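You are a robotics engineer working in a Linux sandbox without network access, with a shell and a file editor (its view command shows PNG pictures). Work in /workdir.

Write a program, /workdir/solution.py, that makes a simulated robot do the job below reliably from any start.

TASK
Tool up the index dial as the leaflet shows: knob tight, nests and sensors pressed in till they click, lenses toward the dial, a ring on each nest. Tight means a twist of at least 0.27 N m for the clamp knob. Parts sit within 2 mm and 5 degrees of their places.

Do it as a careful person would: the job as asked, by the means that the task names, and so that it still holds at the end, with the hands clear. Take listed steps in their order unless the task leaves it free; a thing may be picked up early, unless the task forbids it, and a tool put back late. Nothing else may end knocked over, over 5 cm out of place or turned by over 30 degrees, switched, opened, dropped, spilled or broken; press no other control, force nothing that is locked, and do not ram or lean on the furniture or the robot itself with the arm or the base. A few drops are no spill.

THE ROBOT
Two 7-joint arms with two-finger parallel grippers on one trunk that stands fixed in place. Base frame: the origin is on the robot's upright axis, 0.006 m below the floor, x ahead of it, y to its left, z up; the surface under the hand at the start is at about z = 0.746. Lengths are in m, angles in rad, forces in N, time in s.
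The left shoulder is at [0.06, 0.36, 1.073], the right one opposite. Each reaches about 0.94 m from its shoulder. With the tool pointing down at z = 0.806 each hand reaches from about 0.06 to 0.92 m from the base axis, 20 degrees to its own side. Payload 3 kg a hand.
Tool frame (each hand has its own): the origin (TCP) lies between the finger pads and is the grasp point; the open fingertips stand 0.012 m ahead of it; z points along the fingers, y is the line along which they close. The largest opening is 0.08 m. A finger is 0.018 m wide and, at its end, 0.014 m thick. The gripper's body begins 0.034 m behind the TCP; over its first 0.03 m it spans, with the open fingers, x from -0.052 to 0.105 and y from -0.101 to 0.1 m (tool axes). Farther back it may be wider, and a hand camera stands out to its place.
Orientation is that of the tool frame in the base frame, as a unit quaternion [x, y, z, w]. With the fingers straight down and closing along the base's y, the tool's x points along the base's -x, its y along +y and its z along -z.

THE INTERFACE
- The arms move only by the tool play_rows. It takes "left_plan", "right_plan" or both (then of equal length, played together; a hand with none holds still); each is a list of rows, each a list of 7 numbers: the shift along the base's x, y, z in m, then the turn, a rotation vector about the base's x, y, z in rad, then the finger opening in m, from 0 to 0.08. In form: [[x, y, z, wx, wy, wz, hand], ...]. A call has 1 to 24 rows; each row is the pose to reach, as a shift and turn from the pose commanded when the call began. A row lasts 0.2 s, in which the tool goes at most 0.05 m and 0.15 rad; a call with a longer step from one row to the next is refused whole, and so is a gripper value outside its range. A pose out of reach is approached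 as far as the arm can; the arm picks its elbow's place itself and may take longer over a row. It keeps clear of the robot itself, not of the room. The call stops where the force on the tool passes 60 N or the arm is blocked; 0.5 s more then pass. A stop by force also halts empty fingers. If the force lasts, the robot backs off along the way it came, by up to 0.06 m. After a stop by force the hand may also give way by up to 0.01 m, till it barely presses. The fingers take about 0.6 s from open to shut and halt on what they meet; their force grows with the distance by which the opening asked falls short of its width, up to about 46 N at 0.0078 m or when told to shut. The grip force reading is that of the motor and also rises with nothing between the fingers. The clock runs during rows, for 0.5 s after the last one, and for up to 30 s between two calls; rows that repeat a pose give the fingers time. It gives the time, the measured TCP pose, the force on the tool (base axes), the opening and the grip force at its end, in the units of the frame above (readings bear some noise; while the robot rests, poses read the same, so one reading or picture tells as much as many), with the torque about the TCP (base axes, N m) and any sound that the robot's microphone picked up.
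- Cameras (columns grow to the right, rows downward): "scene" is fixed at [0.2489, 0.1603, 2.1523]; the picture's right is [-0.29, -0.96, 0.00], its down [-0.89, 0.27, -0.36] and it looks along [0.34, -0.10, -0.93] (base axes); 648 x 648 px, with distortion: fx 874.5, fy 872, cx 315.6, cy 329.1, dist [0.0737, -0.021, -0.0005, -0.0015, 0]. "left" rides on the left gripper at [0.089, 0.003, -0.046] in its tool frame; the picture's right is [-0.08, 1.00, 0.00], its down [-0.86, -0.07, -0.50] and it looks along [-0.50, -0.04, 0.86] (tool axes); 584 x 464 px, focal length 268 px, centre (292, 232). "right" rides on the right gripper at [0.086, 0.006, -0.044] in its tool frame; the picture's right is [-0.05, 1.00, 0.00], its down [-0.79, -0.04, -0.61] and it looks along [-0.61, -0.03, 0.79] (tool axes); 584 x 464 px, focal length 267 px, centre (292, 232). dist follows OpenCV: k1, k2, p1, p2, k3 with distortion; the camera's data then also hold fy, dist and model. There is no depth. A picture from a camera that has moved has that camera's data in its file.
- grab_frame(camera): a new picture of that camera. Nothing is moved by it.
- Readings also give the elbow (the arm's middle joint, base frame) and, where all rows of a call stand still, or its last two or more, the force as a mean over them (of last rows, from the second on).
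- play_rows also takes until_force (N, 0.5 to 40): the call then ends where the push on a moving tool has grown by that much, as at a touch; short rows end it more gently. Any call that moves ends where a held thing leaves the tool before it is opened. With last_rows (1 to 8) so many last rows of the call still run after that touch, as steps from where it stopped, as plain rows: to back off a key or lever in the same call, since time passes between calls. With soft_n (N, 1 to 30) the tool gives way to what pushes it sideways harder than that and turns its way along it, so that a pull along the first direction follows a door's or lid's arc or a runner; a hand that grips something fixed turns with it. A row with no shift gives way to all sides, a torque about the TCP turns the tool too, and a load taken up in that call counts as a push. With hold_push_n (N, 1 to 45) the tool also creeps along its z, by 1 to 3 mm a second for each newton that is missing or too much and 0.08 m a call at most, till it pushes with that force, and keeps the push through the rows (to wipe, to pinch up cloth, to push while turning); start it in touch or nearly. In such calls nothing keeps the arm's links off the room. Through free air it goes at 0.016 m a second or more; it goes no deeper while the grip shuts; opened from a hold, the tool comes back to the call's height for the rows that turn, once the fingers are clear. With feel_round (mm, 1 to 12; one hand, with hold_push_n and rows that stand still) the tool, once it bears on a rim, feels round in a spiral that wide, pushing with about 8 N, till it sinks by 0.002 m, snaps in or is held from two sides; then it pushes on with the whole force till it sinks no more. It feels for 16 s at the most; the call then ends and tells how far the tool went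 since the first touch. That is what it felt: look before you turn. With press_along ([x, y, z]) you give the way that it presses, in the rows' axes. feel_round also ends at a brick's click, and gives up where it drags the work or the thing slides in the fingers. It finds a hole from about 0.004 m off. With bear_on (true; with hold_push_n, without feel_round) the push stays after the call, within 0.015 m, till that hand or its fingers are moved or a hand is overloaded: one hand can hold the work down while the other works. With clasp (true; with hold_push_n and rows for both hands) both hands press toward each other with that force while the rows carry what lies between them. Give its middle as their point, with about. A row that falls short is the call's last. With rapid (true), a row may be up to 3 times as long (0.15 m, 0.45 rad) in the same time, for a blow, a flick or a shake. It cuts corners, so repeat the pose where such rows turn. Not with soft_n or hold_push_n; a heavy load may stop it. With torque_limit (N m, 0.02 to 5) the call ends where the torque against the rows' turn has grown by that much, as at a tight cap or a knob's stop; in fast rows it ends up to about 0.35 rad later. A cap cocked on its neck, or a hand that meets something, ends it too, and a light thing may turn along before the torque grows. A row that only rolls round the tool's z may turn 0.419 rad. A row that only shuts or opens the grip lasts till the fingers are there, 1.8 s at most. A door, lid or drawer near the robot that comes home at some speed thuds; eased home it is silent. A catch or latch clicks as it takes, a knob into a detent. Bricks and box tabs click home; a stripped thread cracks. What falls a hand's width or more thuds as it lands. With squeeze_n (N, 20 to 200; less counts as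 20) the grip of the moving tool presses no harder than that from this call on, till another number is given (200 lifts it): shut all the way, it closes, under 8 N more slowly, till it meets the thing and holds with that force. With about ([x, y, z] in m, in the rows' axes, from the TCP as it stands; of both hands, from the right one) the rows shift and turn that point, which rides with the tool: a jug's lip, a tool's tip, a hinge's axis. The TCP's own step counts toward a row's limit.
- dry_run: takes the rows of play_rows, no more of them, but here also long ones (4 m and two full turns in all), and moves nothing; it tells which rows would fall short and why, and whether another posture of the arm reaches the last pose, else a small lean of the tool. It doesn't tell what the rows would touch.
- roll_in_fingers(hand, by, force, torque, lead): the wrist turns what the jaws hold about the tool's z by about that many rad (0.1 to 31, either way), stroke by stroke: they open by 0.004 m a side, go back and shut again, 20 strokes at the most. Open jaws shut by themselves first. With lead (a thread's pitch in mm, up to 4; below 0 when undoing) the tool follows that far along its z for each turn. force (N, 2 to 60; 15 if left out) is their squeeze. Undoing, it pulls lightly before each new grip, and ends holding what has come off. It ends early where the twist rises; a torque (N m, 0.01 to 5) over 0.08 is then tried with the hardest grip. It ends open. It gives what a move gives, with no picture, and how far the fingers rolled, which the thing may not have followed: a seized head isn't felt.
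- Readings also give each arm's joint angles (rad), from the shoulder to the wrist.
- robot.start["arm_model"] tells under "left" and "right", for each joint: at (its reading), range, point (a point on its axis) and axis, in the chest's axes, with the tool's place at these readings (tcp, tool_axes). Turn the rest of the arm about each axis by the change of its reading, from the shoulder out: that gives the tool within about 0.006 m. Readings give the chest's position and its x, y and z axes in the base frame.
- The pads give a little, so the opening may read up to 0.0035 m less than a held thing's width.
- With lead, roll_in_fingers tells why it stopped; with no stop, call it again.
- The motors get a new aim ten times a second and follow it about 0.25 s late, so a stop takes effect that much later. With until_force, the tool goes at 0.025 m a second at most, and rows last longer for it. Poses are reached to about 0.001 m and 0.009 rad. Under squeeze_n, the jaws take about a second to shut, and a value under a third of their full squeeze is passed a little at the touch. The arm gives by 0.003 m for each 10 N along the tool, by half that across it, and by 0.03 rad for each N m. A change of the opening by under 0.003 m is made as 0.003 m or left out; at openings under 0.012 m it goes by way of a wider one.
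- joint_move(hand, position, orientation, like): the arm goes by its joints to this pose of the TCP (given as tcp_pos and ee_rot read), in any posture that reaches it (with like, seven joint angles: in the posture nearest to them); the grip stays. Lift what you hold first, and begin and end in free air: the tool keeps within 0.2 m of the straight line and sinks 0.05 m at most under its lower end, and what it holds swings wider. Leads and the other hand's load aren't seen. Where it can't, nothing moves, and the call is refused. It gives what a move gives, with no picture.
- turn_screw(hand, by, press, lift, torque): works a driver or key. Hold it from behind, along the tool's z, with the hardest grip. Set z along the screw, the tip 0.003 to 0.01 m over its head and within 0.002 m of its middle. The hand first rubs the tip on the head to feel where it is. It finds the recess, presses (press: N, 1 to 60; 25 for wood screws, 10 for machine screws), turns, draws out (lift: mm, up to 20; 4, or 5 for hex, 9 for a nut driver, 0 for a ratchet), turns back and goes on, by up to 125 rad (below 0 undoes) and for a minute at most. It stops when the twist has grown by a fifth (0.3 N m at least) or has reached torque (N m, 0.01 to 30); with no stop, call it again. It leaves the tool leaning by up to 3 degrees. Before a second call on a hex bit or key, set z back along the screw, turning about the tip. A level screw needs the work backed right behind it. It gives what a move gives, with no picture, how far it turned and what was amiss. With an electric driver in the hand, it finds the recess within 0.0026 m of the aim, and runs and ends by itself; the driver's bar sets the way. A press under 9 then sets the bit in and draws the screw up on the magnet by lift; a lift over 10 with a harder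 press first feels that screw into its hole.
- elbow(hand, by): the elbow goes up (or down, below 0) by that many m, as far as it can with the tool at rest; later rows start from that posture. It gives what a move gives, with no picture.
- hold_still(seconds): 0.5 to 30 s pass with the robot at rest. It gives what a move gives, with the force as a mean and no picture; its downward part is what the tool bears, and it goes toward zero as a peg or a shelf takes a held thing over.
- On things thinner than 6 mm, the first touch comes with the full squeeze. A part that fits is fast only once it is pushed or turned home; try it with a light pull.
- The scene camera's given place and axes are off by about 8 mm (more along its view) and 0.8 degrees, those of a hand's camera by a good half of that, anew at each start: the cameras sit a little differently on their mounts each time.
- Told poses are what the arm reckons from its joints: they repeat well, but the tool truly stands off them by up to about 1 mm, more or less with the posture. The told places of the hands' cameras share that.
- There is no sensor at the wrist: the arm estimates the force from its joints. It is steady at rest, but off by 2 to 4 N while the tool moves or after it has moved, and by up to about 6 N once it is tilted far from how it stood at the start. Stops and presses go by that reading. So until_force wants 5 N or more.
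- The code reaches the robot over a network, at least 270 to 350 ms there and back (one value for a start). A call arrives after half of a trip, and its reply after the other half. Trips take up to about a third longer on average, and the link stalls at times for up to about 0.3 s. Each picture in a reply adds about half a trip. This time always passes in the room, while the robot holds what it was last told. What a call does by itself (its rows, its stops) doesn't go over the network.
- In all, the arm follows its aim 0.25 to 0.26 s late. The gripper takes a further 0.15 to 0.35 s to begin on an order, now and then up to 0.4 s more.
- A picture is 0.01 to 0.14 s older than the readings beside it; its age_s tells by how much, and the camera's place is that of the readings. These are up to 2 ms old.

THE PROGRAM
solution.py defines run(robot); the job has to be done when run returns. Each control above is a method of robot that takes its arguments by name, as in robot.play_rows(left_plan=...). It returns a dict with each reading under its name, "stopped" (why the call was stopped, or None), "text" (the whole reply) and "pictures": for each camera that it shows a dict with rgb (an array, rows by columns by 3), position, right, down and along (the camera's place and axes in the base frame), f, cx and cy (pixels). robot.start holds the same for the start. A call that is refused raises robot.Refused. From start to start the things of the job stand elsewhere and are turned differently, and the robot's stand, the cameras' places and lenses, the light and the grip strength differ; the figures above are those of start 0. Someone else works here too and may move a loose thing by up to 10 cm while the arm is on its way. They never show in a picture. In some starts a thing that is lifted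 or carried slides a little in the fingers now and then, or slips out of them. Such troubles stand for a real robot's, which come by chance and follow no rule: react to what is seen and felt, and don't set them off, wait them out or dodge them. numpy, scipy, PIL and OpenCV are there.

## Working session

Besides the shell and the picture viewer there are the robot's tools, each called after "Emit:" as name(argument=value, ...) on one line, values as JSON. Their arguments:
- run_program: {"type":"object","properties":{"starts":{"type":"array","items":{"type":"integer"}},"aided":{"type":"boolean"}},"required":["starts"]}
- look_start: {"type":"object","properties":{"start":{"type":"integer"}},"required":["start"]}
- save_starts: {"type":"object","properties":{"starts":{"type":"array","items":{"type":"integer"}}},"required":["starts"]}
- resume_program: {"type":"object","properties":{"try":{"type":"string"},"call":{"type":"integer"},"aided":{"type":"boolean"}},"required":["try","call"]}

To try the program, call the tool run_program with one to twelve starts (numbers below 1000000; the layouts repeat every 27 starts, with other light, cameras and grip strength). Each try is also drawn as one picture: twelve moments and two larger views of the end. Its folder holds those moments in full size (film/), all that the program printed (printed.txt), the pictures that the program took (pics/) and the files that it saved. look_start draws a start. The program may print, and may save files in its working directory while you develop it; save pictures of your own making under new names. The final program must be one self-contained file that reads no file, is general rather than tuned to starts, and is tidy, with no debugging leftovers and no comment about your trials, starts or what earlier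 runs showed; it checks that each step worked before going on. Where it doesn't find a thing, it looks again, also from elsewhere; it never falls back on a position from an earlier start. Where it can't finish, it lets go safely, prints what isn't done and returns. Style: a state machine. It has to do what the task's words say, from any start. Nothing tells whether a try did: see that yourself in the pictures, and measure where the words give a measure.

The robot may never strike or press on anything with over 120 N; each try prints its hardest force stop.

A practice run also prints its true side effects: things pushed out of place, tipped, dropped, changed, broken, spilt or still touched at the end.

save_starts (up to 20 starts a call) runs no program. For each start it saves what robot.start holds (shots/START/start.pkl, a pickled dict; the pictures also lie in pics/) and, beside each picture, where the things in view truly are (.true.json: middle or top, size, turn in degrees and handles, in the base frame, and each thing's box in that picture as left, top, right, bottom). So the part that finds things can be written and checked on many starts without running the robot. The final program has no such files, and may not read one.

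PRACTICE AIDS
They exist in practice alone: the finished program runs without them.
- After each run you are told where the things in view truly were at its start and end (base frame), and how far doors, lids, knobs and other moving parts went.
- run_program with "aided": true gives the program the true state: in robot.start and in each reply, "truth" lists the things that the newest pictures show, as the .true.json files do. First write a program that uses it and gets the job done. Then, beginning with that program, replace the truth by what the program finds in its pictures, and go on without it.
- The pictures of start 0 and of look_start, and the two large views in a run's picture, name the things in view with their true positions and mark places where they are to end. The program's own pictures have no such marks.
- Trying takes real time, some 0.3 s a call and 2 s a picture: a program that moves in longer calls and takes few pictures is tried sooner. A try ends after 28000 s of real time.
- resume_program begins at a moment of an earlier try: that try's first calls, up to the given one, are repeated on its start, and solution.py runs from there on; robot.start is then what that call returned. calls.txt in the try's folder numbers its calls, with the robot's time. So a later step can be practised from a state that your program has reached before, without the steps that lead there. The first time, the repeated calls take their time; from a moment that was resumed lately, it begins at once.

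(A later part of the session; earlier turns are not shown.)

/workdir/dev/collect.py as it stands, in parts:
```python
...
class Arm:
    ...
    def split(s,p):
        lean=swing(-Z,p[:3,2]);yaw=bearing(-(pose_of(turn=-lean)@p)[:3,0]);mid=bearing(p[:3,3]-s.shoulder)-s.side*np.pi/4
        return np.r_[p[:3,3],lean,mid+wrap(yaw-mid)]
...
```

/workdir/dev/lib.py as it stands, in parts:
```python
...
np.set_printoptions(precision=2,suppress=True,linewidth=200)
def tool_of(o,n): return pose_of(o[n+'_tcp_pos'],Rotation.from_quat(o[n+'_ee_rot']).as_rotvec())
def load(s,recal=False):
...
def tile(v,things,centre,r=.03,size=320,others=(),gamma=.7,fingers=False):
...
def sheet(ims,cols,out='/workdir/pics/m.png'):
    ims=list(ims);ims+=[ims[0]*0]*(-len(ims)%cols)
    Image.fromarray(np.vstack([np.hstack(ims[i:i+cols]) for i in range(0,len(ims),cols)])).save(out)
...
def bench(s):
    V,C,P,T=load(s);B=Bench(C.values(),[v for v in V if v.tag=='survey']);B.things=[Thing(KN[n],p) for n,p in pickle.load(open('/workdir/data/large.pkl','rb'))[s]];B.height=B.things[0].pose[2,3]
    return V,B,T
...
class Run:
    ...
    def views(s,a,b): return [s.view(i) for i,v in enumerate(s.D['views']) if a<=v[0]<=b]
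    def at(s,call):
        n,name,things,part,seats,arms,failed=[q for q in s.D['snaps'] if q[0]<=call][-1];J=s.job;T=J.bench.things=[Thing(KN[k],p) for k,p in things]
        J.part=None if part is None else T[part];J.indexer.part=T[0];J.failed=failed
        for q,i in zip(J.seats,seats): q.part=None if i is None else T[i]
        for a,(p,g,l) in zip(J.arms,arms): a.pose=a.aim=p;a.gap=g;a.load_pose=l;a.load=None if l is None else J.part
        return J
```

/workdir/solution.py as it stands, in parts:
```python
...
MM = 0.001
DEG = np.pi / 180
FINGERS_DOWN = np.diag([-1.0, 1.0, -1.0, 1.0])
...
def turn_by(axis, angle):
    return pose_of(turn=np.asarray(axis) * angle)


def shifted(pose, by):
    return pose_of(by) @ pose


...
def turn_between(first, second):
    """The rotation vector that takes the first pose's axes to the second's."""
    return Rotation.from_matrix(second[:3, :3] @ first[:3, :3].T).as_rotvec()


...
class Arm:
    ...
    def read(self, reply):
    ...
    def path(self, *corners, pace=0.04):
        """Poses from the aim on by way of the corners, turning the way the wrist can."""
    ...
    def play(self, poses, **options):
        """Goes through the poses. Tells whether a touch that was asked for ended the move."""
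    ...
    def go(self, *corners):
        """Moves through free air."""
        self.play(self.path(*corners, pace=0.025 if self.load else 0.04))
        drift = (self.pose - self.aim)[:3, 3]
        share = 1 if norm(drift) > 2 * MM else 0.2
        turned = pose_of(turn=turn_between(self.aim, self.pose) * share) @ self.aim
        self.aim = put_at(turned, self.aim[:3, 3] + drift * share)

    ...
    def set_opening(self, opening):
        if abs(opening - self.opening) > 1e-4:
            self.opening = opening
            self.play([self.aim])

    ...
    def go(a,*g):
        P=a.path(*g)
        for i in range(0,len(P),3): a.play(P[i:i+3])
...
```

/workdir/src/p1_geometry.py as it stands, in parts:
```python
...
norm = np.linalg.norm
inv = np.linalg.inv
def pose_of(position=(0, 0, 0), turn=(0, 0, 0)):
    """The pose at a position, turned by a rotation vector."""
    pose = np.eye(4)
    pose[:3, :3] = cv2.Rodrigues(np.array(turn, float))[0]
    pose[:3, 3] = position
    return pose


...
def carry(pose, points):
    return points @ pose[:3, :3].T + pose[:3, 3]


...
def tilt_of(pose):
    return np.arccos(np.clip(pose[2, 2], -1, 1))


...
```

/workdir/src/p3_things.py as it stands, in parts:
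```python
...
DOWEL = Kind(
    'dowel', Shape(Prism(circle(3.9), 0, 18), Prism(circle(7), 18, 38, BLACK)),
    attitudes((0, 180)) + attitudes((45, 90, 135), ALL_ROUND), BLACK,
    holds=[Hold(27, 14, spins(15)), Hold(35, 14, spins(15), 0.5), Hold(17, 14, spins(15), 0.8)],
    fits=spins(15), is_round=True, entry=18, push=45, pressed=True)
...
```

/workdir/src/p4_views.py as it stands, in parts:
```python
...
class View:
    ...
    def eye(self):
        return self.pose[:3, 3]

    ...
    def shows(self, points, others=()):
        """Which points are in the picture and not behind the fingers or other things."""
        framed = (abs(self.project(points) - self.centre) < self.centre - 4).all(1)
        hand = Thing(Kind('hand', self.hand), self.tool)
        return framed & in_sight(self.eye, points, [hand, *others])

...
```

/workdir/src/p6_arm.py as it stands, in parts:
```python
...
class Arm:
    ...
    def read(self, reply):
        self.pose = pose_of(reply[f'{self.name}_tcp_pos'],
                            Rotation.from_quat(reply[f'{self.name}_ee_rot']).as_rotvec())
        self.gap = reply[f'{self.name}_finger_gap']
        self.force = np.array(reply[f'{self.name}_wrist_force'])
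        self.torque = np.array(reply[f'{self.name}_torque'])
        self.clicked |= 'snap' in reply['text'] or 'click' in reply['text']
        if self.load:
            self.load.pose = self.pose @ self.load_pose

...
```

View /workdir/runs/011_start58/film.png

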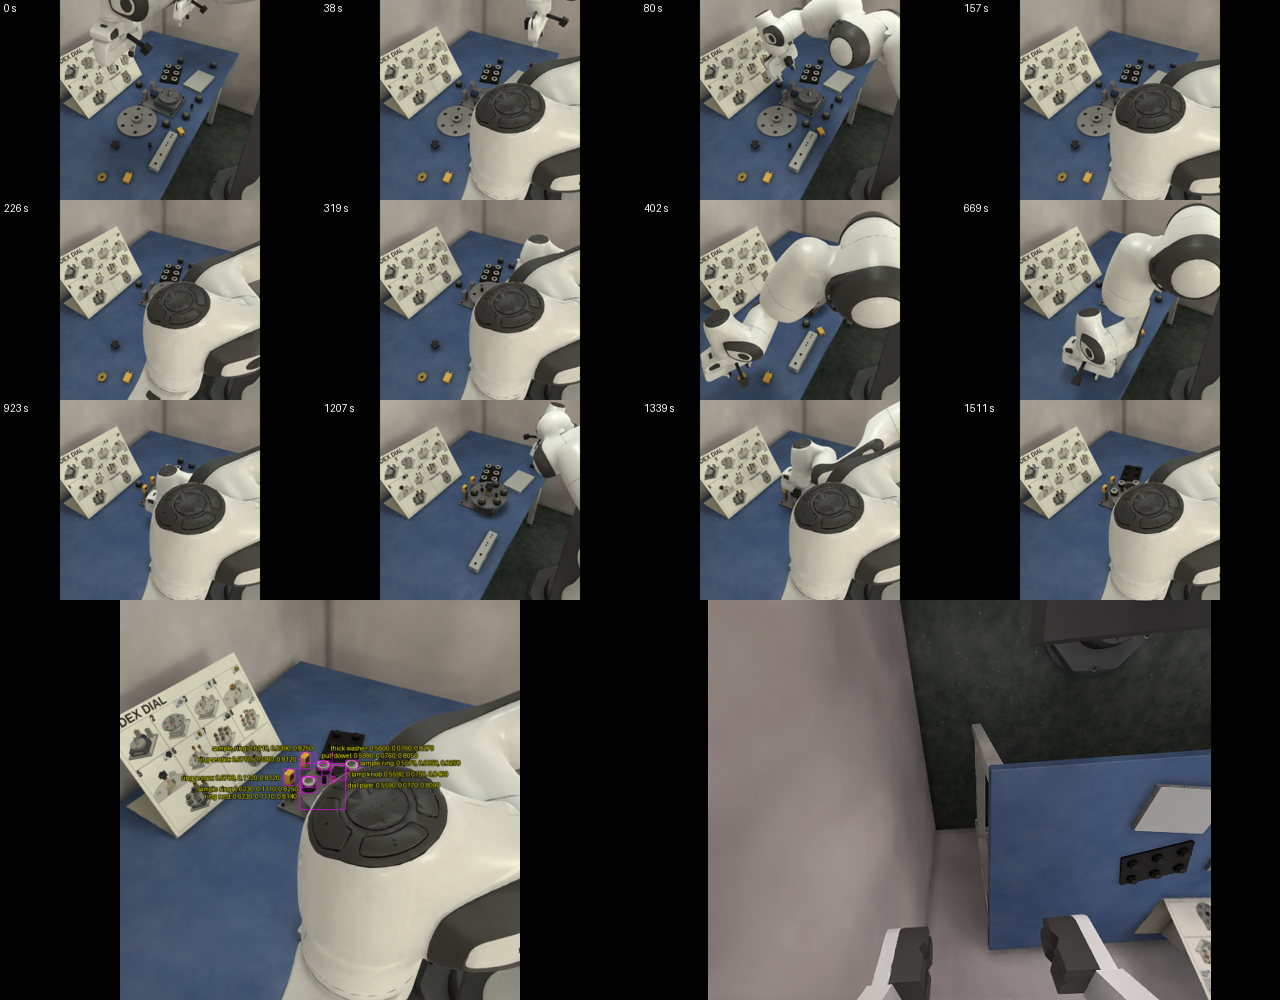

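```bash
cd /workdir && cat > dev/exp/e2.py <<'E'

import pickle
def run(robot):
    np.set_printoptions(precision=2,suppress=True,linewidth=200)
    arms=[Arm(robot,'left'),Arm(robot,'right')];log=[];out=[];F=open('log.txt','w')
    class R:
        def play_rows(s,**k):
            o=robot.play_rows(**k);log.append({k:v for k,v in o.items() if k not in('pictures','truth')});return o
    for a in arms:
        a.robot=R();a.parking=shifted(FINGERS_DOWN,a.shoulder+[.1,.27*a.side,.05])
    def elbow(a,tag):
        q=np.array(log[-1][a.name+'_joint angles']);p=a.pose;t=log[-1]['t']
        try:
            o=robot.elbow(hand=a.name,by=.2);a.read(o)
            print(tag,a.name,q,'->',np.array(o[a.name+'_joint angles']),(a.pose-p)[:3,3]*1e3,turn_between(p,a.pose)*1e3,round(o['t']-t,1),o['stopped'],[l for l in o['text'].split('\n') if not l.startswith(('t:','left_','right_','chest'))],file=F,flush=True)
        except robot.Refused as e: print(tag,'refused',q,e,file=F)
    for a in arms: a.go(a.parking);elbow(a,'park')
    for i,(x,y),yaw,lean in[(0,(.75,.41),0,0),(0,(.61,.49),40,15),(0,(.42,.48),-60,-15),(0,(.64,.31),90,30),(0,(.3,.42),0,0),(1,(.5,-.6),30,-30),(1,(.75,-.6),-90,15),(1,(.5,-.6),120,0)]:
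        a=arms[i];g=shifted(turn_by(Z,yaw*DEG)@turn_by(Y,lean*DEG)@FINGERS_DOWN,[x,y,.7402+.014])
        try:
            a.go(shifted(g,Z*.15));elbow(a,'over');a.go(shifted(g,Z*.012));a.set_opening(0);rest=a.force,a.torque
            a.play(a.path(shifted(g,-Z*.012),pace=.0015),until_force=8)
            seq=[(a.aim,log[-1])]
            for d,w in[((0,0,-5),0),((0,0,-5),0),((0,0,-4),0),((2.5,0,0),0),((-5,0,0),0),((2.5,2.5,0),0),((0,-5,0),0),((0,2.5,0),0),((0,0,5),0),((0,0,5),0)]:
                a.play([shifted(a.aim,np.array(d)*MM)]);seq.append((a.aim,log[-1]))
            out.append((a.name,rest,seq))
        except Trouble as e: print(e,file=F)
        a.go(shifted(g,Z*.15))
        if x<.35: a.go(a.parking);elbow(a,'park')
    a=arms[1];a.go(a.parking);elbow(a,'park');a=arms[0]
    try:
        g=shifted(turn_by(Z,-2.8+2*np.pi)@FINGERS_DOWN,[.32,-.39,1.0]);a.go(g);elbow(a,'cross');a.go(shifted(g,-Z*.14));elbow(a,'cross');a.go(g,a.parking);elbow(a,'park')
    except Trouble as e: print(log[-1]['text'],file=F)
    pickle.dump((robot.start['arm_model'],robot.start['chest position'],out),open('log.pkl','wb'))
E
cat src/p[1-6]*.py dev/exp/e2.py > solution.py
```

```text
(no output)
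```

Emit:
run_program(starts=[74], aided=true)

```text
start 74: the program crashed; ended at 113 s after 68 calls; force stops 0; side effects: none; picture: runs/013_start74/film.png
truly, at the start (base frame, m): dial plate middle [0.535, 0.13, 0.753], turned -105.0 degrees; pull dowel middle [0.456, 0.27, 0.759], turned -168.0 degrees; pull dowel middle [0.375, 0.028, 0.759], turned 10.0 degrees; thick washer middle [0.324, -0.022, 0.744], turned 105.0 degrees; sample ring middle [0.555, -0.239, 0.759], turned -136.0 degrees; sample ring middle [0.615, -0.234, 0.759], turned -86.0 degrees; sample ring middle [0.56, -0.297, 0.759], turned -45.0 degrees; sample ring middle [0.62, -0.292, 0.759], turned 86.0 degrees; sample ring middle [0.564, -0.355, 0.759], turned -159.0 degrees; sample ring middle [0.624, -0.35, 0.759], turned 75.0 degrees; ring sensor middle [0.381, 0.346, 0.748], turned 71.0 degrees; ring sensor middle [0.38, 0.262, 0.748], turned 14.0 degrees; clamp knob middle [0.526, 0.371, 0.754], turned 74.0 degrees; ring nest middle [0.33, -0.074, 0.757], turned -1.0 degrees; ring nest middle [0.406, -0.454, 0.757], turned -99.0 degrees; ring nest middle [0.642, -0.474, 0.757], turned -110.0 degrees
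truly, at the end (base frame, m): dial plate middle [0.557, 0.151, 0.753], turned -105.0 degrees; pull dowel middle [0.456, 0.27, 0.759], turned -168.0 degrees; pull dowel middle [0.375, 0.028, 0.759], turned 10.0 degrees; thick washer middle [0.324, -0.022, 0.744], turned 105.0 degrees; sample ring middle [0.555, -0.239, 0.759], turned -136.0 degrees; sample ring middle [0.615, -0.234, 0.759], turned -86.0 degrees; sample ring middle [0.56, -0.297, 0.759], turned -45.0 degrees; sample ring middle [0.62, -0.292, 0.759], turned 86.0 degrees; sample ring middle [0.564, -0.355, 0.759], turned -159.0 degrees; sample ring middle [0.624, -0.35, 0.759], turned 75.0 degrees; ring sensor middle [0.381, 0.346, 0.748], turned 71.0 degrees; ring sensor middle [0.38, 0.262, 0.748], turned 14.0 degrees; clamp knob middle [0.526, 0.371, 0.754], turned 74.0 degrees; ring nest middle [0.33, -0.074, 0.757], turned -1.0 degrees; ring nest middle [0.406, -0.454, 0.757], turned -99.0 degrees; ring nest middle [0.642, -0.474, 0.757], turned -110.0 degrees
Traceback (most recent call last):
  File "solution.py", line 1170, in run
    a.go(shifted(g,Z*.15))
    ~~~~^^^^^^^^^^^^^^^^^^
  File "solution.py", line 1078, in go
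    self.play(self.path(*corners, pace=0.025 if self.load else 0.04))
    ~~~~~~~~~^^^^^^^^^^^^^^^^^^^^^^^^^^^^^^^^^^^^^^^^^^^^^^^^^^^^^^^^
  File "solution.py", line 1062, in play
    raise Trouble(f'the {self.name} arm stopped short: {reply["stopped"]}')
<run_path>.Trouble: the left arm stopped short: None
```

```bash
cd /workdir && cat runs/013_start74/log.txt | cut -c1-330
```

```text
park left [-0.19 -1.24 -0.69  2.63 -0.65  1.65 -0.51] -> [-0.95 -0.91 -0.21  2.68 -0.17  1.36 -1.05] [ 0.9 -0.1  0.6] [2. 2. 0.] 2.0 None ['left hand out of reach, approached as far as the arm can: row 1']
park right [-0.42 -1.09 -0.57  2.65 -0.5   1.51 -0.68] -> [-1.08 -0.89 -0.11  2.68 -0.08  1.35 -1.13] [ 0.8 -0.3 -0.3] [-0.  0.  2.] 1.9 None ['right hand out of reach, approached as far as the arm can: row 1']
over left [-0.37  0.65  0.36  1.6  -0.27  0.94  0.08] -> [-0.15  0.62  0.09  1.61 -0.07  0.91 -0.04] [ 0.4  0.3 -0.1] [-0. -4.  0.] 1.4 None ['left hand out of reach, approached as far as the arm can: row 1']
over left [-0.24  0.39 -0.03  1.96  0.14  1.04  0.35] -> [-0.24  0.39 -0.03  1.96  0.14  1.04  0.35] [-0.3  0.4 -0.1] [-0.4  -0.43 -4.4 ] 1.2 None ['left hand out of reach, approached as far as the arm can: row 1']
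over left [-0.35 -0.18 -0.02  2.79  0.51  0.55 -1.85] -> [-0.35 -0.18 -0.02  2.79  0.51  0.55 -1.85] [0.2 0.1 0. ] [0. 0. 0.] 1.1 None ['left hand out of reach, approached as far as the arm can: row 1']
over left [-0.09  0.36  0.07  2.06  0.68  0.86  1.06] -> [-0.09  0.36  0.07  2.06  0.68  0.86  1.05] [ 0.   0.2 -0.1] [-0.   -3.46 -2.01] 1.3 None ['left hand out of reach, approached as far as the arm can: row 1']
the left arm stopped short: None
```

```bash
cd /workdir && sed -i 's/(0,(.3,.42),0,0),/(0,(.37,.47),0,0),/; s/if x<.35/if x<.4/' dev/exp/e2.py && cat src/p[1-6]*.py dev/exp/e2.py > solution.py
```

```text
(no output)
```

Emit:
run_program(starts=[74], aided=true)

```text
start 74: the program ran to its end; ended at 225 s after 136 calls; force stops 0; side effects: none; picture: runs/014_start74/film.png
truly, at the start (base frame, m): dial plate middle [0.535, 0.13, 0.753], turned -105.0 degrees; pull dowel middle [0.456, 0.27, 0.759], turned -168.0 degrees; pull dowel middle [0.375, 0.028, 0.759], turned 10.0 degrees; thick washer middle [0.324, -0.022, 0.744], turned 105.0 degrees; sample ring middle [0.555, -0.239, 0.759], turned -136.0 degrees; sample ring middle [0.615, -0.234, 0.759], turned -86.0 degrees; sample ring middle [0.56, -0.297, 0.759], turned -45.0 degrees; sample ring middle [0.62, -0.292, 0.759], turned 86.0 degrees; sample ring middle [0.564, -0.355, 0.759], turned -159.0 degrees; sample ring middle [0.624, -0.35, 0.759], turned 75.0 degrees; ring sensor middle [0.381, 0.346, 0.748], turned 71.0 degrees; ring sensor middle [0.38, 0.262, 0.748], turned 14.0 degrees; clamp knob middle [0.526, 0.371, 0.754], turned 74.0 degrees; ring nest middle [0.33, -0.074, 0.757], turned -1.0 degrees; ring nest middle [0.406, -0.454, 0.757],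 turned -99.0 degrees; ring nest middle [0.642, -0.474, 0.757], turned -110.0 degrees
truly, at the end (base frame, m): dial plate middle [0.535, 0.13, 0.753], turned -105.0 degrees; pull dowel middle [0.456, 0.27, 0.759], turned -168.0 degrees; pull dowel middle [0.375, 0.028, 0.759], turned 10.0 degrees; thick washer middle [0.324, -0.022, 0.744], turned 105.0 degrees; sample ring middle [0.555, -0.239, 0.759], turned -136.0 degrees; sample ring middle [0.615, -0.234, 0.759], turned -86.0 degrees; sample ring middle [0.56, -0.297, 0.759], turned -45.0 degrees; sample ring middle [0.62, -0.292, 0.759], turned 86.0 degrees; sample ring middle [0.564, -0.355, 0.759], turned -159.0 degrees; sample ring middle [0.624, -0.35, 0.759], turned 75.0 degrees; ring sensor middle [0.381, 0.346, 0.748], turned 71.0 degrees; ring sensor middle [0.38, 0.262, 0.748], turned 14.0 degrees; clamp knob middle [0.526, 0.371, 0.754], turned 74.0 degrees; ring nest middle [0.33, -0.074, 0.757], turned -1.0 degrees; ring nest middle [0.406, -0.454, 0.757], turned -99.0 degrees; ring nest middle [0.642, -0.474, 0.757], turned -110.0 degrees
```

```bash
cd /workdir && tail -n +7 runs/014_start74/log.txt | cut -c1-180; cat > dev/t23.py <<'E'
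from lib import *
M,ch,out=pickle.load(open('../runs/014_start74/log.pkl','rb'))
def jac(n,q):
    m=M[n];T=np.eye(4);A=[];P=[]
    for p,a,d in zip(m['point'],m['axis'],np.subtract(q,m['at'])):
        p=np.array(p);A.append(T[:3,:3]@a);P.append(carry(T,p));T=T@pose_of(p,np.multiply(a,d))@pose_of(-p)
    tcp=carry(T,np.array(m['tcp']));A=np.array(A)
    return np.c_[np.cross(A,tcp-P),A].T,tcp+ch
rows=[]
for n,rest,seq in out:
    print(n,seq[0][0][:3,3],seq[0][0][:3,2],(jac(n,seq[0][1][n+'_joint angles'])[1]-seq[0][1][n+'_tcp_pos'])*1e3)
    L=[];W=[]
    for i,(aim,o) in enumerate(seq):
        p=tool_of(o,n);L.append(np.r_[(p-aim)[:3,3],turn_between(aim,p)]*1e3);W.append(np.r_[o[n+'_wrist_force']-rest[0],o[n+'_torque']-rest[1]])
        if len(rows)<2 or i==3: print('  ',L[-1],W[-1],(p-tool_of(seq[0][1],n))[:3,3]*1e3)
    rows.append((jac(n,o[n+'_joint angles'])[0],p[:3,2],np.array(L),np.array(W)))
pickle.dump(rows,open('../data/comp.pkl','wb'))
E
cd dev; python t23.py
```

```text
over left [-0.28 -0.34 -0.07  2.94 -0.04  0.54 -0.31] -> [-0.28 -0.34 -0.07  2.94 -0.04  0.54 -0.31] [ 0.8  0.1 -0.5] [-0.  0.  2.] 1.1 None ['left hand out of reach, approached as
park left [-0.63 -0.99 -0.44  2.67 -0.37  1.43 -0.83] -> [-1.02 -0.9  -0.15  2.68 -0.12  1.35 -1.09] [0.9 0.1 0. ] [ 2.    4.   -0.01] 1.7 None ['left hand out of reach, approached
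over right [-0.39  0.11 -0.16  2.46  1.04  0.56 -1.98] -> [-0.39  0.11 -0.16  2.46  1.04  0.56 -1.98] [0.1 0.  0. ] [0. 0. 0.] 1.2 None ['right hand out of reach, approached as far
over right [-0.13  0.86 -0.39  1.24  0.56  1.25  0.94] -> [-0.24  0.83 -0.22  1.25  0.43  1.21  0.99] [-0.4 -0.2 -0.5] [ 1.4  -1.4  -0.19] 1.4 None ['right hand out of reach, appro
over right [-0.68  0.13  0.17  2.39 -0.04  0.62 -2.57] -> [-0.68  0.13  0.17  2.39 -0.04  0.62 -2.57] [0.1 0.2 0.1] [ 1.    1.74 -2.73] 1.2 None ['right hand out of reach, approach
park right [-1.26 -0.89  0.04  2.69  0.03  1.34 -1.25] -> [-1.26 -0.89  0.04  2.69  0.03  1.34 -1.24] [ 0.   0.  -0.1] [ 2.  8. -2.] 1.2 None ['right hand out of reach, approached 
cross left [ 1.02  1.16  0.75  0.54 -0.68  1.57 -1.42] -> [ 1.05  1.14  0.63  0.53 -0.57  1.56 -1.44] [0.  0.  0.3] [ 0.69 -3.94  1.97] 1.5 None ['left hand out of reach, approache
t: 225.0
left_tcp_pos: [0.3198, -0.3896, 0.9654]
left_ee_rot: [0.985, 0.173, 0.002, 0.0]
left_wrist_force: [-1.4, -0.2, 0.5]
left_torque: [0.08, -0.07, 0.05]
left_finger_gap: 0.0
left_gripper_force: 24.7
left_joint angles: [0.983, 1.105, 0.642, 0.724, -0.572, 1.435, -1.4]
left_elbow: [0.1921, 0.073, 1.1561]
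left hand out of reach, approached as far as the arm can: row 2 (row 2: the arm would meet the other arm; short by 0.035 m and 0.0 rad)
right_tcp_pos: [0.1599, -0.6291, 1.1226]
right_ee_rot: [0.001, 1.0, 0.0, -0.002]
right_wrist_force: [0.8, 0.3, -0.5]
right_torque: [-0.07, 0.2, 0.01]
right_finger_gap: 0.0
right_gripper_force: 24.2
right_joint angles: [-1.262, -0.89, 0.038, 2.688, 0.026, 1.344, -1.243]
right_elbow: [0.0038, -0.1749, 1.3362]
left joints allow a turn about the tool's z of: [2.269, 0.0]
chest position: [0.0, 0.0, 1.0732]
chest axes: [[1.0, 0.0, 0.0], [0.0, 1.0, 0.0], [0.0, 0.0, 1.0]]
left [0.75 0.41 0.75] [ 0.  0. -1.] [-0.32  0.83 -0.55]
   [ 0.05  0.17 -0.    0.   -0.    0.  ] [-0.2   0.4   0.6  -0.11 -0.08 -0.03] [0. 0. 0.]
   [ 0.05  0.17  5.    0.   -0.    0.  ] [-5.5   0.1  10.4  -0.12  0.03 -0.04] [0. 0. 0.]
   [ 0.05  0.17 10.    0.   -0.    0.  ] [-10.6   -0.1   20.1   -0.14   0.12  -0.05] [0. 0. 0.]
   [ 0.05  0.17 14.    0.   -0.    0.  ] [-14.5   -0.3   27.5   -0.15   0.21  -0.04] [0. 0. 0.]
   [-2.45  0.17 14.    0.   -0.    0.  ] [-21.6    0.1   29.9   -0.16   0.14  -0.04] [0. 0. 0.]
   [ 2.55  0.17 14.    2.   -6.    0.  ] [-4.2   1.   24.5  -0.14  0.19 -0.04] [0. 0. 0.]
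   [ 0.05 -2.33 14.    0.   -0.    0.  ] [-12.2   -3.6   26.8   -0.13   0.23   0.03] [0. 0. 0.]
   [ 0.05  2.57 14.    2.   -0.    0.  ] [-12.8    4.7   27.1   -0.17   0.22  -0.08] [ 0.  -0.1  0. ]
   [ 0.05  0.17 14.    0.   -0.    0.  ] [-14.3   -0.3   27.5   -0.15   0.21  -0.04] [0. 0. 0.]
   [ 0.05  0.17  9.    0.   -0.    0.  ] [-9.4   0.   18.   -0.13  0.11 -0.02] [0. 0. 0.]
   [ 0.05  0.17  4.    0.   -0.    0.  ] [-4.1   0.4   8.2  -0.12  0.03 -0.03] [0. 0. 0.]
left [0.61 0.49 0.75] [-0.2  -0.17 -0.97] [ 0.23  0.88 -0.15]
   [ 0.3   0.26 -0.   -0.89  0.31 -0.35] [-2.5  -2.9   0.1   0.28 -0.29  0.03] [0. 0. 0.]
   [ 0.4   0.36  5.   -0.89  0.31 -0.35] [-8.   -4.3  12.    0.3  -0.27  0.04] [0.1 0.1 0. ]
   [ 0.3   0.36 10.   -0.89  0.31 -0.35] [-13.    -5.8   24.1    0.31  -0.26   0.05] [0.  0.1 0. ]
   [ 0.3   0.26 13.9   1.65 -0.88 -0.51] [-17.3   -6.9   33.7    0.33  -0.23   0.05] [ 0.   0.  -0.1]
   [-2.1   0.36 14.    0.45  3.18  1.85] [-23.    -6.6   36.1    0.3   -0.2    0.04] [0.1 0.1 0. ]
   [ 2.7   0.26 13.9   4.36 -8.33 -0.15] [-8.7  -5.4  30.7   0.4  -0.3   0.04] [-0.1  0.  -0.1]
   [ 0.3  -2.14 13.9   0.46 -3.42 -0.17] [-15.6  -10.8   33.7    0.33  -0.22   0.09] [ 0.   0.1 -0.1]
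   [ 0.3   2.76 13.9   3.25 -4.51  1.53] [-15.6   -1.3   32.7    0.38  -0.29  -0.02] [ 0.   0.  -0.1]
   [ 0.3   0.26 13.9   1.65 -0.88 -0.51] [-17.3   -6.8   33.8    0.33  -0.24   0.07] [ 0.   0.  -0.1]
   [ 0.3   0.36  9.   -0.74  0.64  2.19] [-12.2   -5.5   21.9    0.31  -0.26   0.05] [0.  0.1 0. ]
   [ 0.4   0.36  4.   -0.74  0.64  2.19] [-6.9  -4.2  10.2   0.3  -0.27  0.05] [0.1 0.1 0. ]
left [0.42 0.48 0.75] [ 0.13 -0.22 -0.97] [ 0.39 -0.08 -0.05]
   [-0.19 -0.19 13.9   4.54 -4.71  2.48] [-2.7  -6.4  44.2   0.2   0.62 -0.08] [ 0.1 -0.2 -0.1]
left [0.64 0.31 0.76] [-0.   -0.5  -0.87] [ 0.06  0.53 -0.27]
   [ 0.04  0.5  14.   -1.71 -1.73 -1.  ] [-12.8   -2.2   34.8    0.13   0.3    0.05] [ 0.1 -0.2  0. ]
left [0.37 0.47 0.75] [ 0.  0. -1.] [ 0.04  0.68 -0.28]
   [ 0.13 -0.23 14.    0.   -2.    4.  ] [-8.1  -3.7  40.1   0.16  0.5  -0.08] [0.1 0.  0. ]
right [ 0.5  -0.6   0.75] [ 0.43  0.25 -0.87] [-0.34  0.19 -0.29]
   [-0.16 -0.54 13.9   3.03 -5.73  2.48] [-6.    7.1  36.4   0.04  0.21 -0.02] [ 0.   0.  -0.1]
right [ 0.75 -0.6   0.75] [-0.    0.26 -0.97] [-0.55  0.13 -0.17]
   [ 0.14  0.63 14.   -0.81  0.37 -2.8 ] [-14.1    6.7   27.2   -0.08   0.3    0.01] [0.2 0.1 0. ]
right [ 0.5  -0.6   0.75] [ 0.  0. -1.] [ 0.25  0.7  -0.33]
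   [ 0.05  0.   13.9   1.    1.73  1.71] [-10.2    5.5   34.7    0.23   0.3    0.18] [ 0.1 -0.1 -0.1]
```

```bash
cd /workdir/dev && cat > t24.py <<'E'
from lib import *
rows=pickle.load(open('../data/comp.pkl','rb'))
def fit(model,x0):
    def res(x):
        r=[]
        for J,z,L,W in rows:
            C=model(x,J,z);d=(L-L.mean(0))-(W-W.mean(0))[:,:3]@C[:,:3].T;r.append(d[:,:3].ravel())
        return np.concatenate(r)
    s=least_squares(res,x0,bounds=(0,9));print(s.x.round(3).tolist(),np.sqrt(np.mean(s.fun**2)),abs(s.fun).max());return s.x
def tool(a,b,z):
    C=np.zeros((6,6));C[:3,:3]=b*np.eye(3)+(a-b)*np.outer(z,z);return C
fit(lambda x,J,z:J@np.diag(x[:7])@J.T+tool(x[7],x[8],z),np.full(9,.2))
fit(lambda x,J,z:J@np.diag(x[:7])@J.T,np.full(7,.2))
x=fit(lambda x,J,z:J@np.diag(np.repeat(x,(4,3)))@J.T,np.full(2,.2))
fit(lambda x,J,z:J@J.T*x,[.2])
for J,z,L,W in rows: print((J@np.diag(np.repeat(x,(4,3)))@J.T)[:,2]*40, (J@np.diag(np.repeat(x,(4,3)))@J.T)@(W[3]-W[0]))
E
python t24.py
```

```text
[0.258, 0.472, 0.52, 0.31, 4.443, 0.524, 9.0, 0.301, 0.207] 0.29747836820360907 1.3080113252814236
[0.603, 1.323, 0.417, 0.0, 9.0, 6.043, 9.0] 1.5326674337276447 6.28607218461349
[0.928, 3.313] 1.781785901170291 7.4578912473222125
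[0.938] 1.7970986741886785 7.69606782151747
[ 17.22   1.24  24.49   4.05 -51.69   0.01] [  5.04   0.62   9.92   1.55 -13.2    0.22]
[ 13.01   3.27  15.45   9.07 -35.53   0.9 ] [ 3.64  0.27  7.8   0.5  -7.91 -0.85]
[  8.25   3.9    6.88  12.66 -20.4    0.07] [  6.54   1.43   5.79   7.33 -16.29  -2.44]
[ 12.91  -0.5   16.01   0.37 -33.42   1.69] [  5.08  -3.43   9.29  -5.43 -12.86  -4.74]
[  9.04   3.36   5.89  10.81 -27.37   0.09] [  4.04   2.     3.66   5.75 -14.13   1.7 ]
[ 10.11  -5.44  12.07 -13.13 -25.46  -0.29] [  7.24  -1.45   8.38  -5.25 -18.09   2.73]
[ 15.4   -4.96  26.47 -15.27 -46.59  -2.18] [  4.97  -0.31  11.27  -1.37 -12.3    1.77]
[ 12.12  -6.75  12.96 -19.76 -34.71   0.52] [  4.24  -2.72   6.48  -8.   -12.01   0.14]
```

```bash
cd /workdir/dev && sed -i '/^fit(\|^x=fit\|^for J,z,L,W in rows: print/d' t24.py && cat >> t24.py <<'E'
fit(lambda x,J,z:J@np.diag(np.repeat(x[:2],(4,3)))@J.T+tool(x[2],x[3],z),np.full(4,.2))
fit(lambda x,J,z:J@np.diag(np.repeat(x[:2],(4,3)))@J.T+tool(.3,.15,z),np.full(2,.2))
fit(lambda x,J,z:J@np.diag(np.repeat(x[:2],(4,3)))@J.T+tool(x[2],x[2],z),np.full(3,.2))
m=lambda x,J,z:J@J.T*x[0]+tool(x[1],x[1],z);x=fit(m,np.full(2,.2))
for J,z,L,W in rows:
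    A=np.linalg.lstsq(np.c_[L[:,:3],np.ones(len(L))],W,rcond=None)[0][:3].T
    C=inv(A[:3]);print('emp',C[:,2]*40,np.diag(C),'torque',A[3:]@C[:,2]*40,'model',m(x,J,z)[:,2]*40)
def fit6(model,x0):
    def res(x): return np.concatenate([(((W-W.mean(0))-(L-L.mean(0))*[1,1,1,0,0,0]@inv(model(x,J,z)).T)*[1,1,1,10,10,10]).ravel() for J,z,L,W in rows])
    s=least_squares(res,x0);print(s.x,np.sqrt(np.mean(s.fun**2)))
fit6(lambda x,J,z:J@np.diag(np.repeat(x[:2],(4,3)))@J.T+tool(x[2],x[3],z)+np.diag([0,0,0,1,1,1])*x[4],[.4,.4,.3,.15,30])
E
python t24.py
```

```text
[0.427, 0.254, 0.307, 0.21] 0.30205239017659363 1.3749337347682964
[0.441, 1.713] 0.35948615343298557 1.1270002157724894
[0.473, 0.0, 0.273] 0.42900780500960606 1.4512886756342291
[0.471, 0.272] 0.4478095520012873 1.46203748940074
emp [ 6.49 -0.67 24.84] [0.34 0.59 0.62] torque [-0.04  0.54  0.01] model [  7.85   0.61  22.92   1.95 -21.96   0.01]
emp [ 6.36  1.38 19.81] [0.39 0.52 0.5 ] torque [ 0.25 -0.1  -0.02] model [  6.25   1.53  18.65   4.11 -16.47   0.06]
emp [ 1.63  2.14 13.26] [0.45 0.4  0.33] torque [ 0.07  0.32 -0.04] model [  4.14   1.53  14.27   4.37 -10.12   0.02]
emp [ 5.66  2.27 19.15] [0.39 0.64 0.48] torque [ 0.1   0.24 -0.02] model [  6.45  -0.28  18.96   0.41 -16.74  -0.21]
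emp [ 4.28  0.78 14.89] [0.5  0.33 0.37] torque [-0.07  0.43  0.  ] model [  3.79   1.32  13.48   3.6  -10.05   0.05]
emp [ 2.98 -2.69 16.49] [0.51 0.54 0.41] torque [0.17 0.18 0.05] model [  5.1   -2.81  16.99  -6.93 -12.78  -0.  ]
emp [ 7.61 -2.65 26.29] [0.39 0.66 0.66] torque [-0.13  0.44 -0.05] model [  7.28  -2.29  24.12  -7.13 -21.16   0.27]
emp [ 6.83 -2.81 18.67] [0.5  0.45 0.47] torque [ 0.28  0.42 -0.01] model [  5.33  -3.1   17.07  -8.47 -13.66   0.26]
[ 0.44  0.09  0.31  0.22 37.45] 0.5852938881792865
```

```bash
cd /workdir/dev && cat > t25.py <<'E'
from lib import *
R=Run('011_start80');ims=[]
for a,b in((101,114),(131,143),(143,150),(152,162)):
    J=R.at(b+(b!=150));D=[t for t in J.bench.things if t.kind is DOWEL];print(a,b,[(t.middle*1e3,round(tilt_of(t.pose)/DEG)) for t in D])
    V=R.views(a+1,b);row=[]
    for v in V:
        for c in([.575,-.042,.8035],[.4436,.3145,.7497]):
            c=np.array(c)
            if v.shows(c[None]).all():
                im=tile(v,D,c,.04,200);cv2.putText(im,f'{v.call}{v.arm[0]} {norm(v.eye-c):.2f}',(3,15),0,.5,(255,255,0),1);row.append(im)
    ims+=row+[row[0]*0]*(8-len(row))
sheet(ims,8)
E
python t25.py
```

```text
101 114 [(array([443.16, 314.72, 749.97]), 0), (array([444.93, 308.59, 761.36]), 90)]
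131 143 [(array([443.56, 314.78, 749.73]), 0), (array([582.58, -59.25, 800.27]), 0)]
143 150 [(array([443.56, 314.78, 749.73]), 0), (array([582.59, -59.23, 800.28]), 0)]
152 162 [(array([443.56, 314.78, 749.73]), 0), (array([446.84, 303.72, 759.25]), 47)]
```

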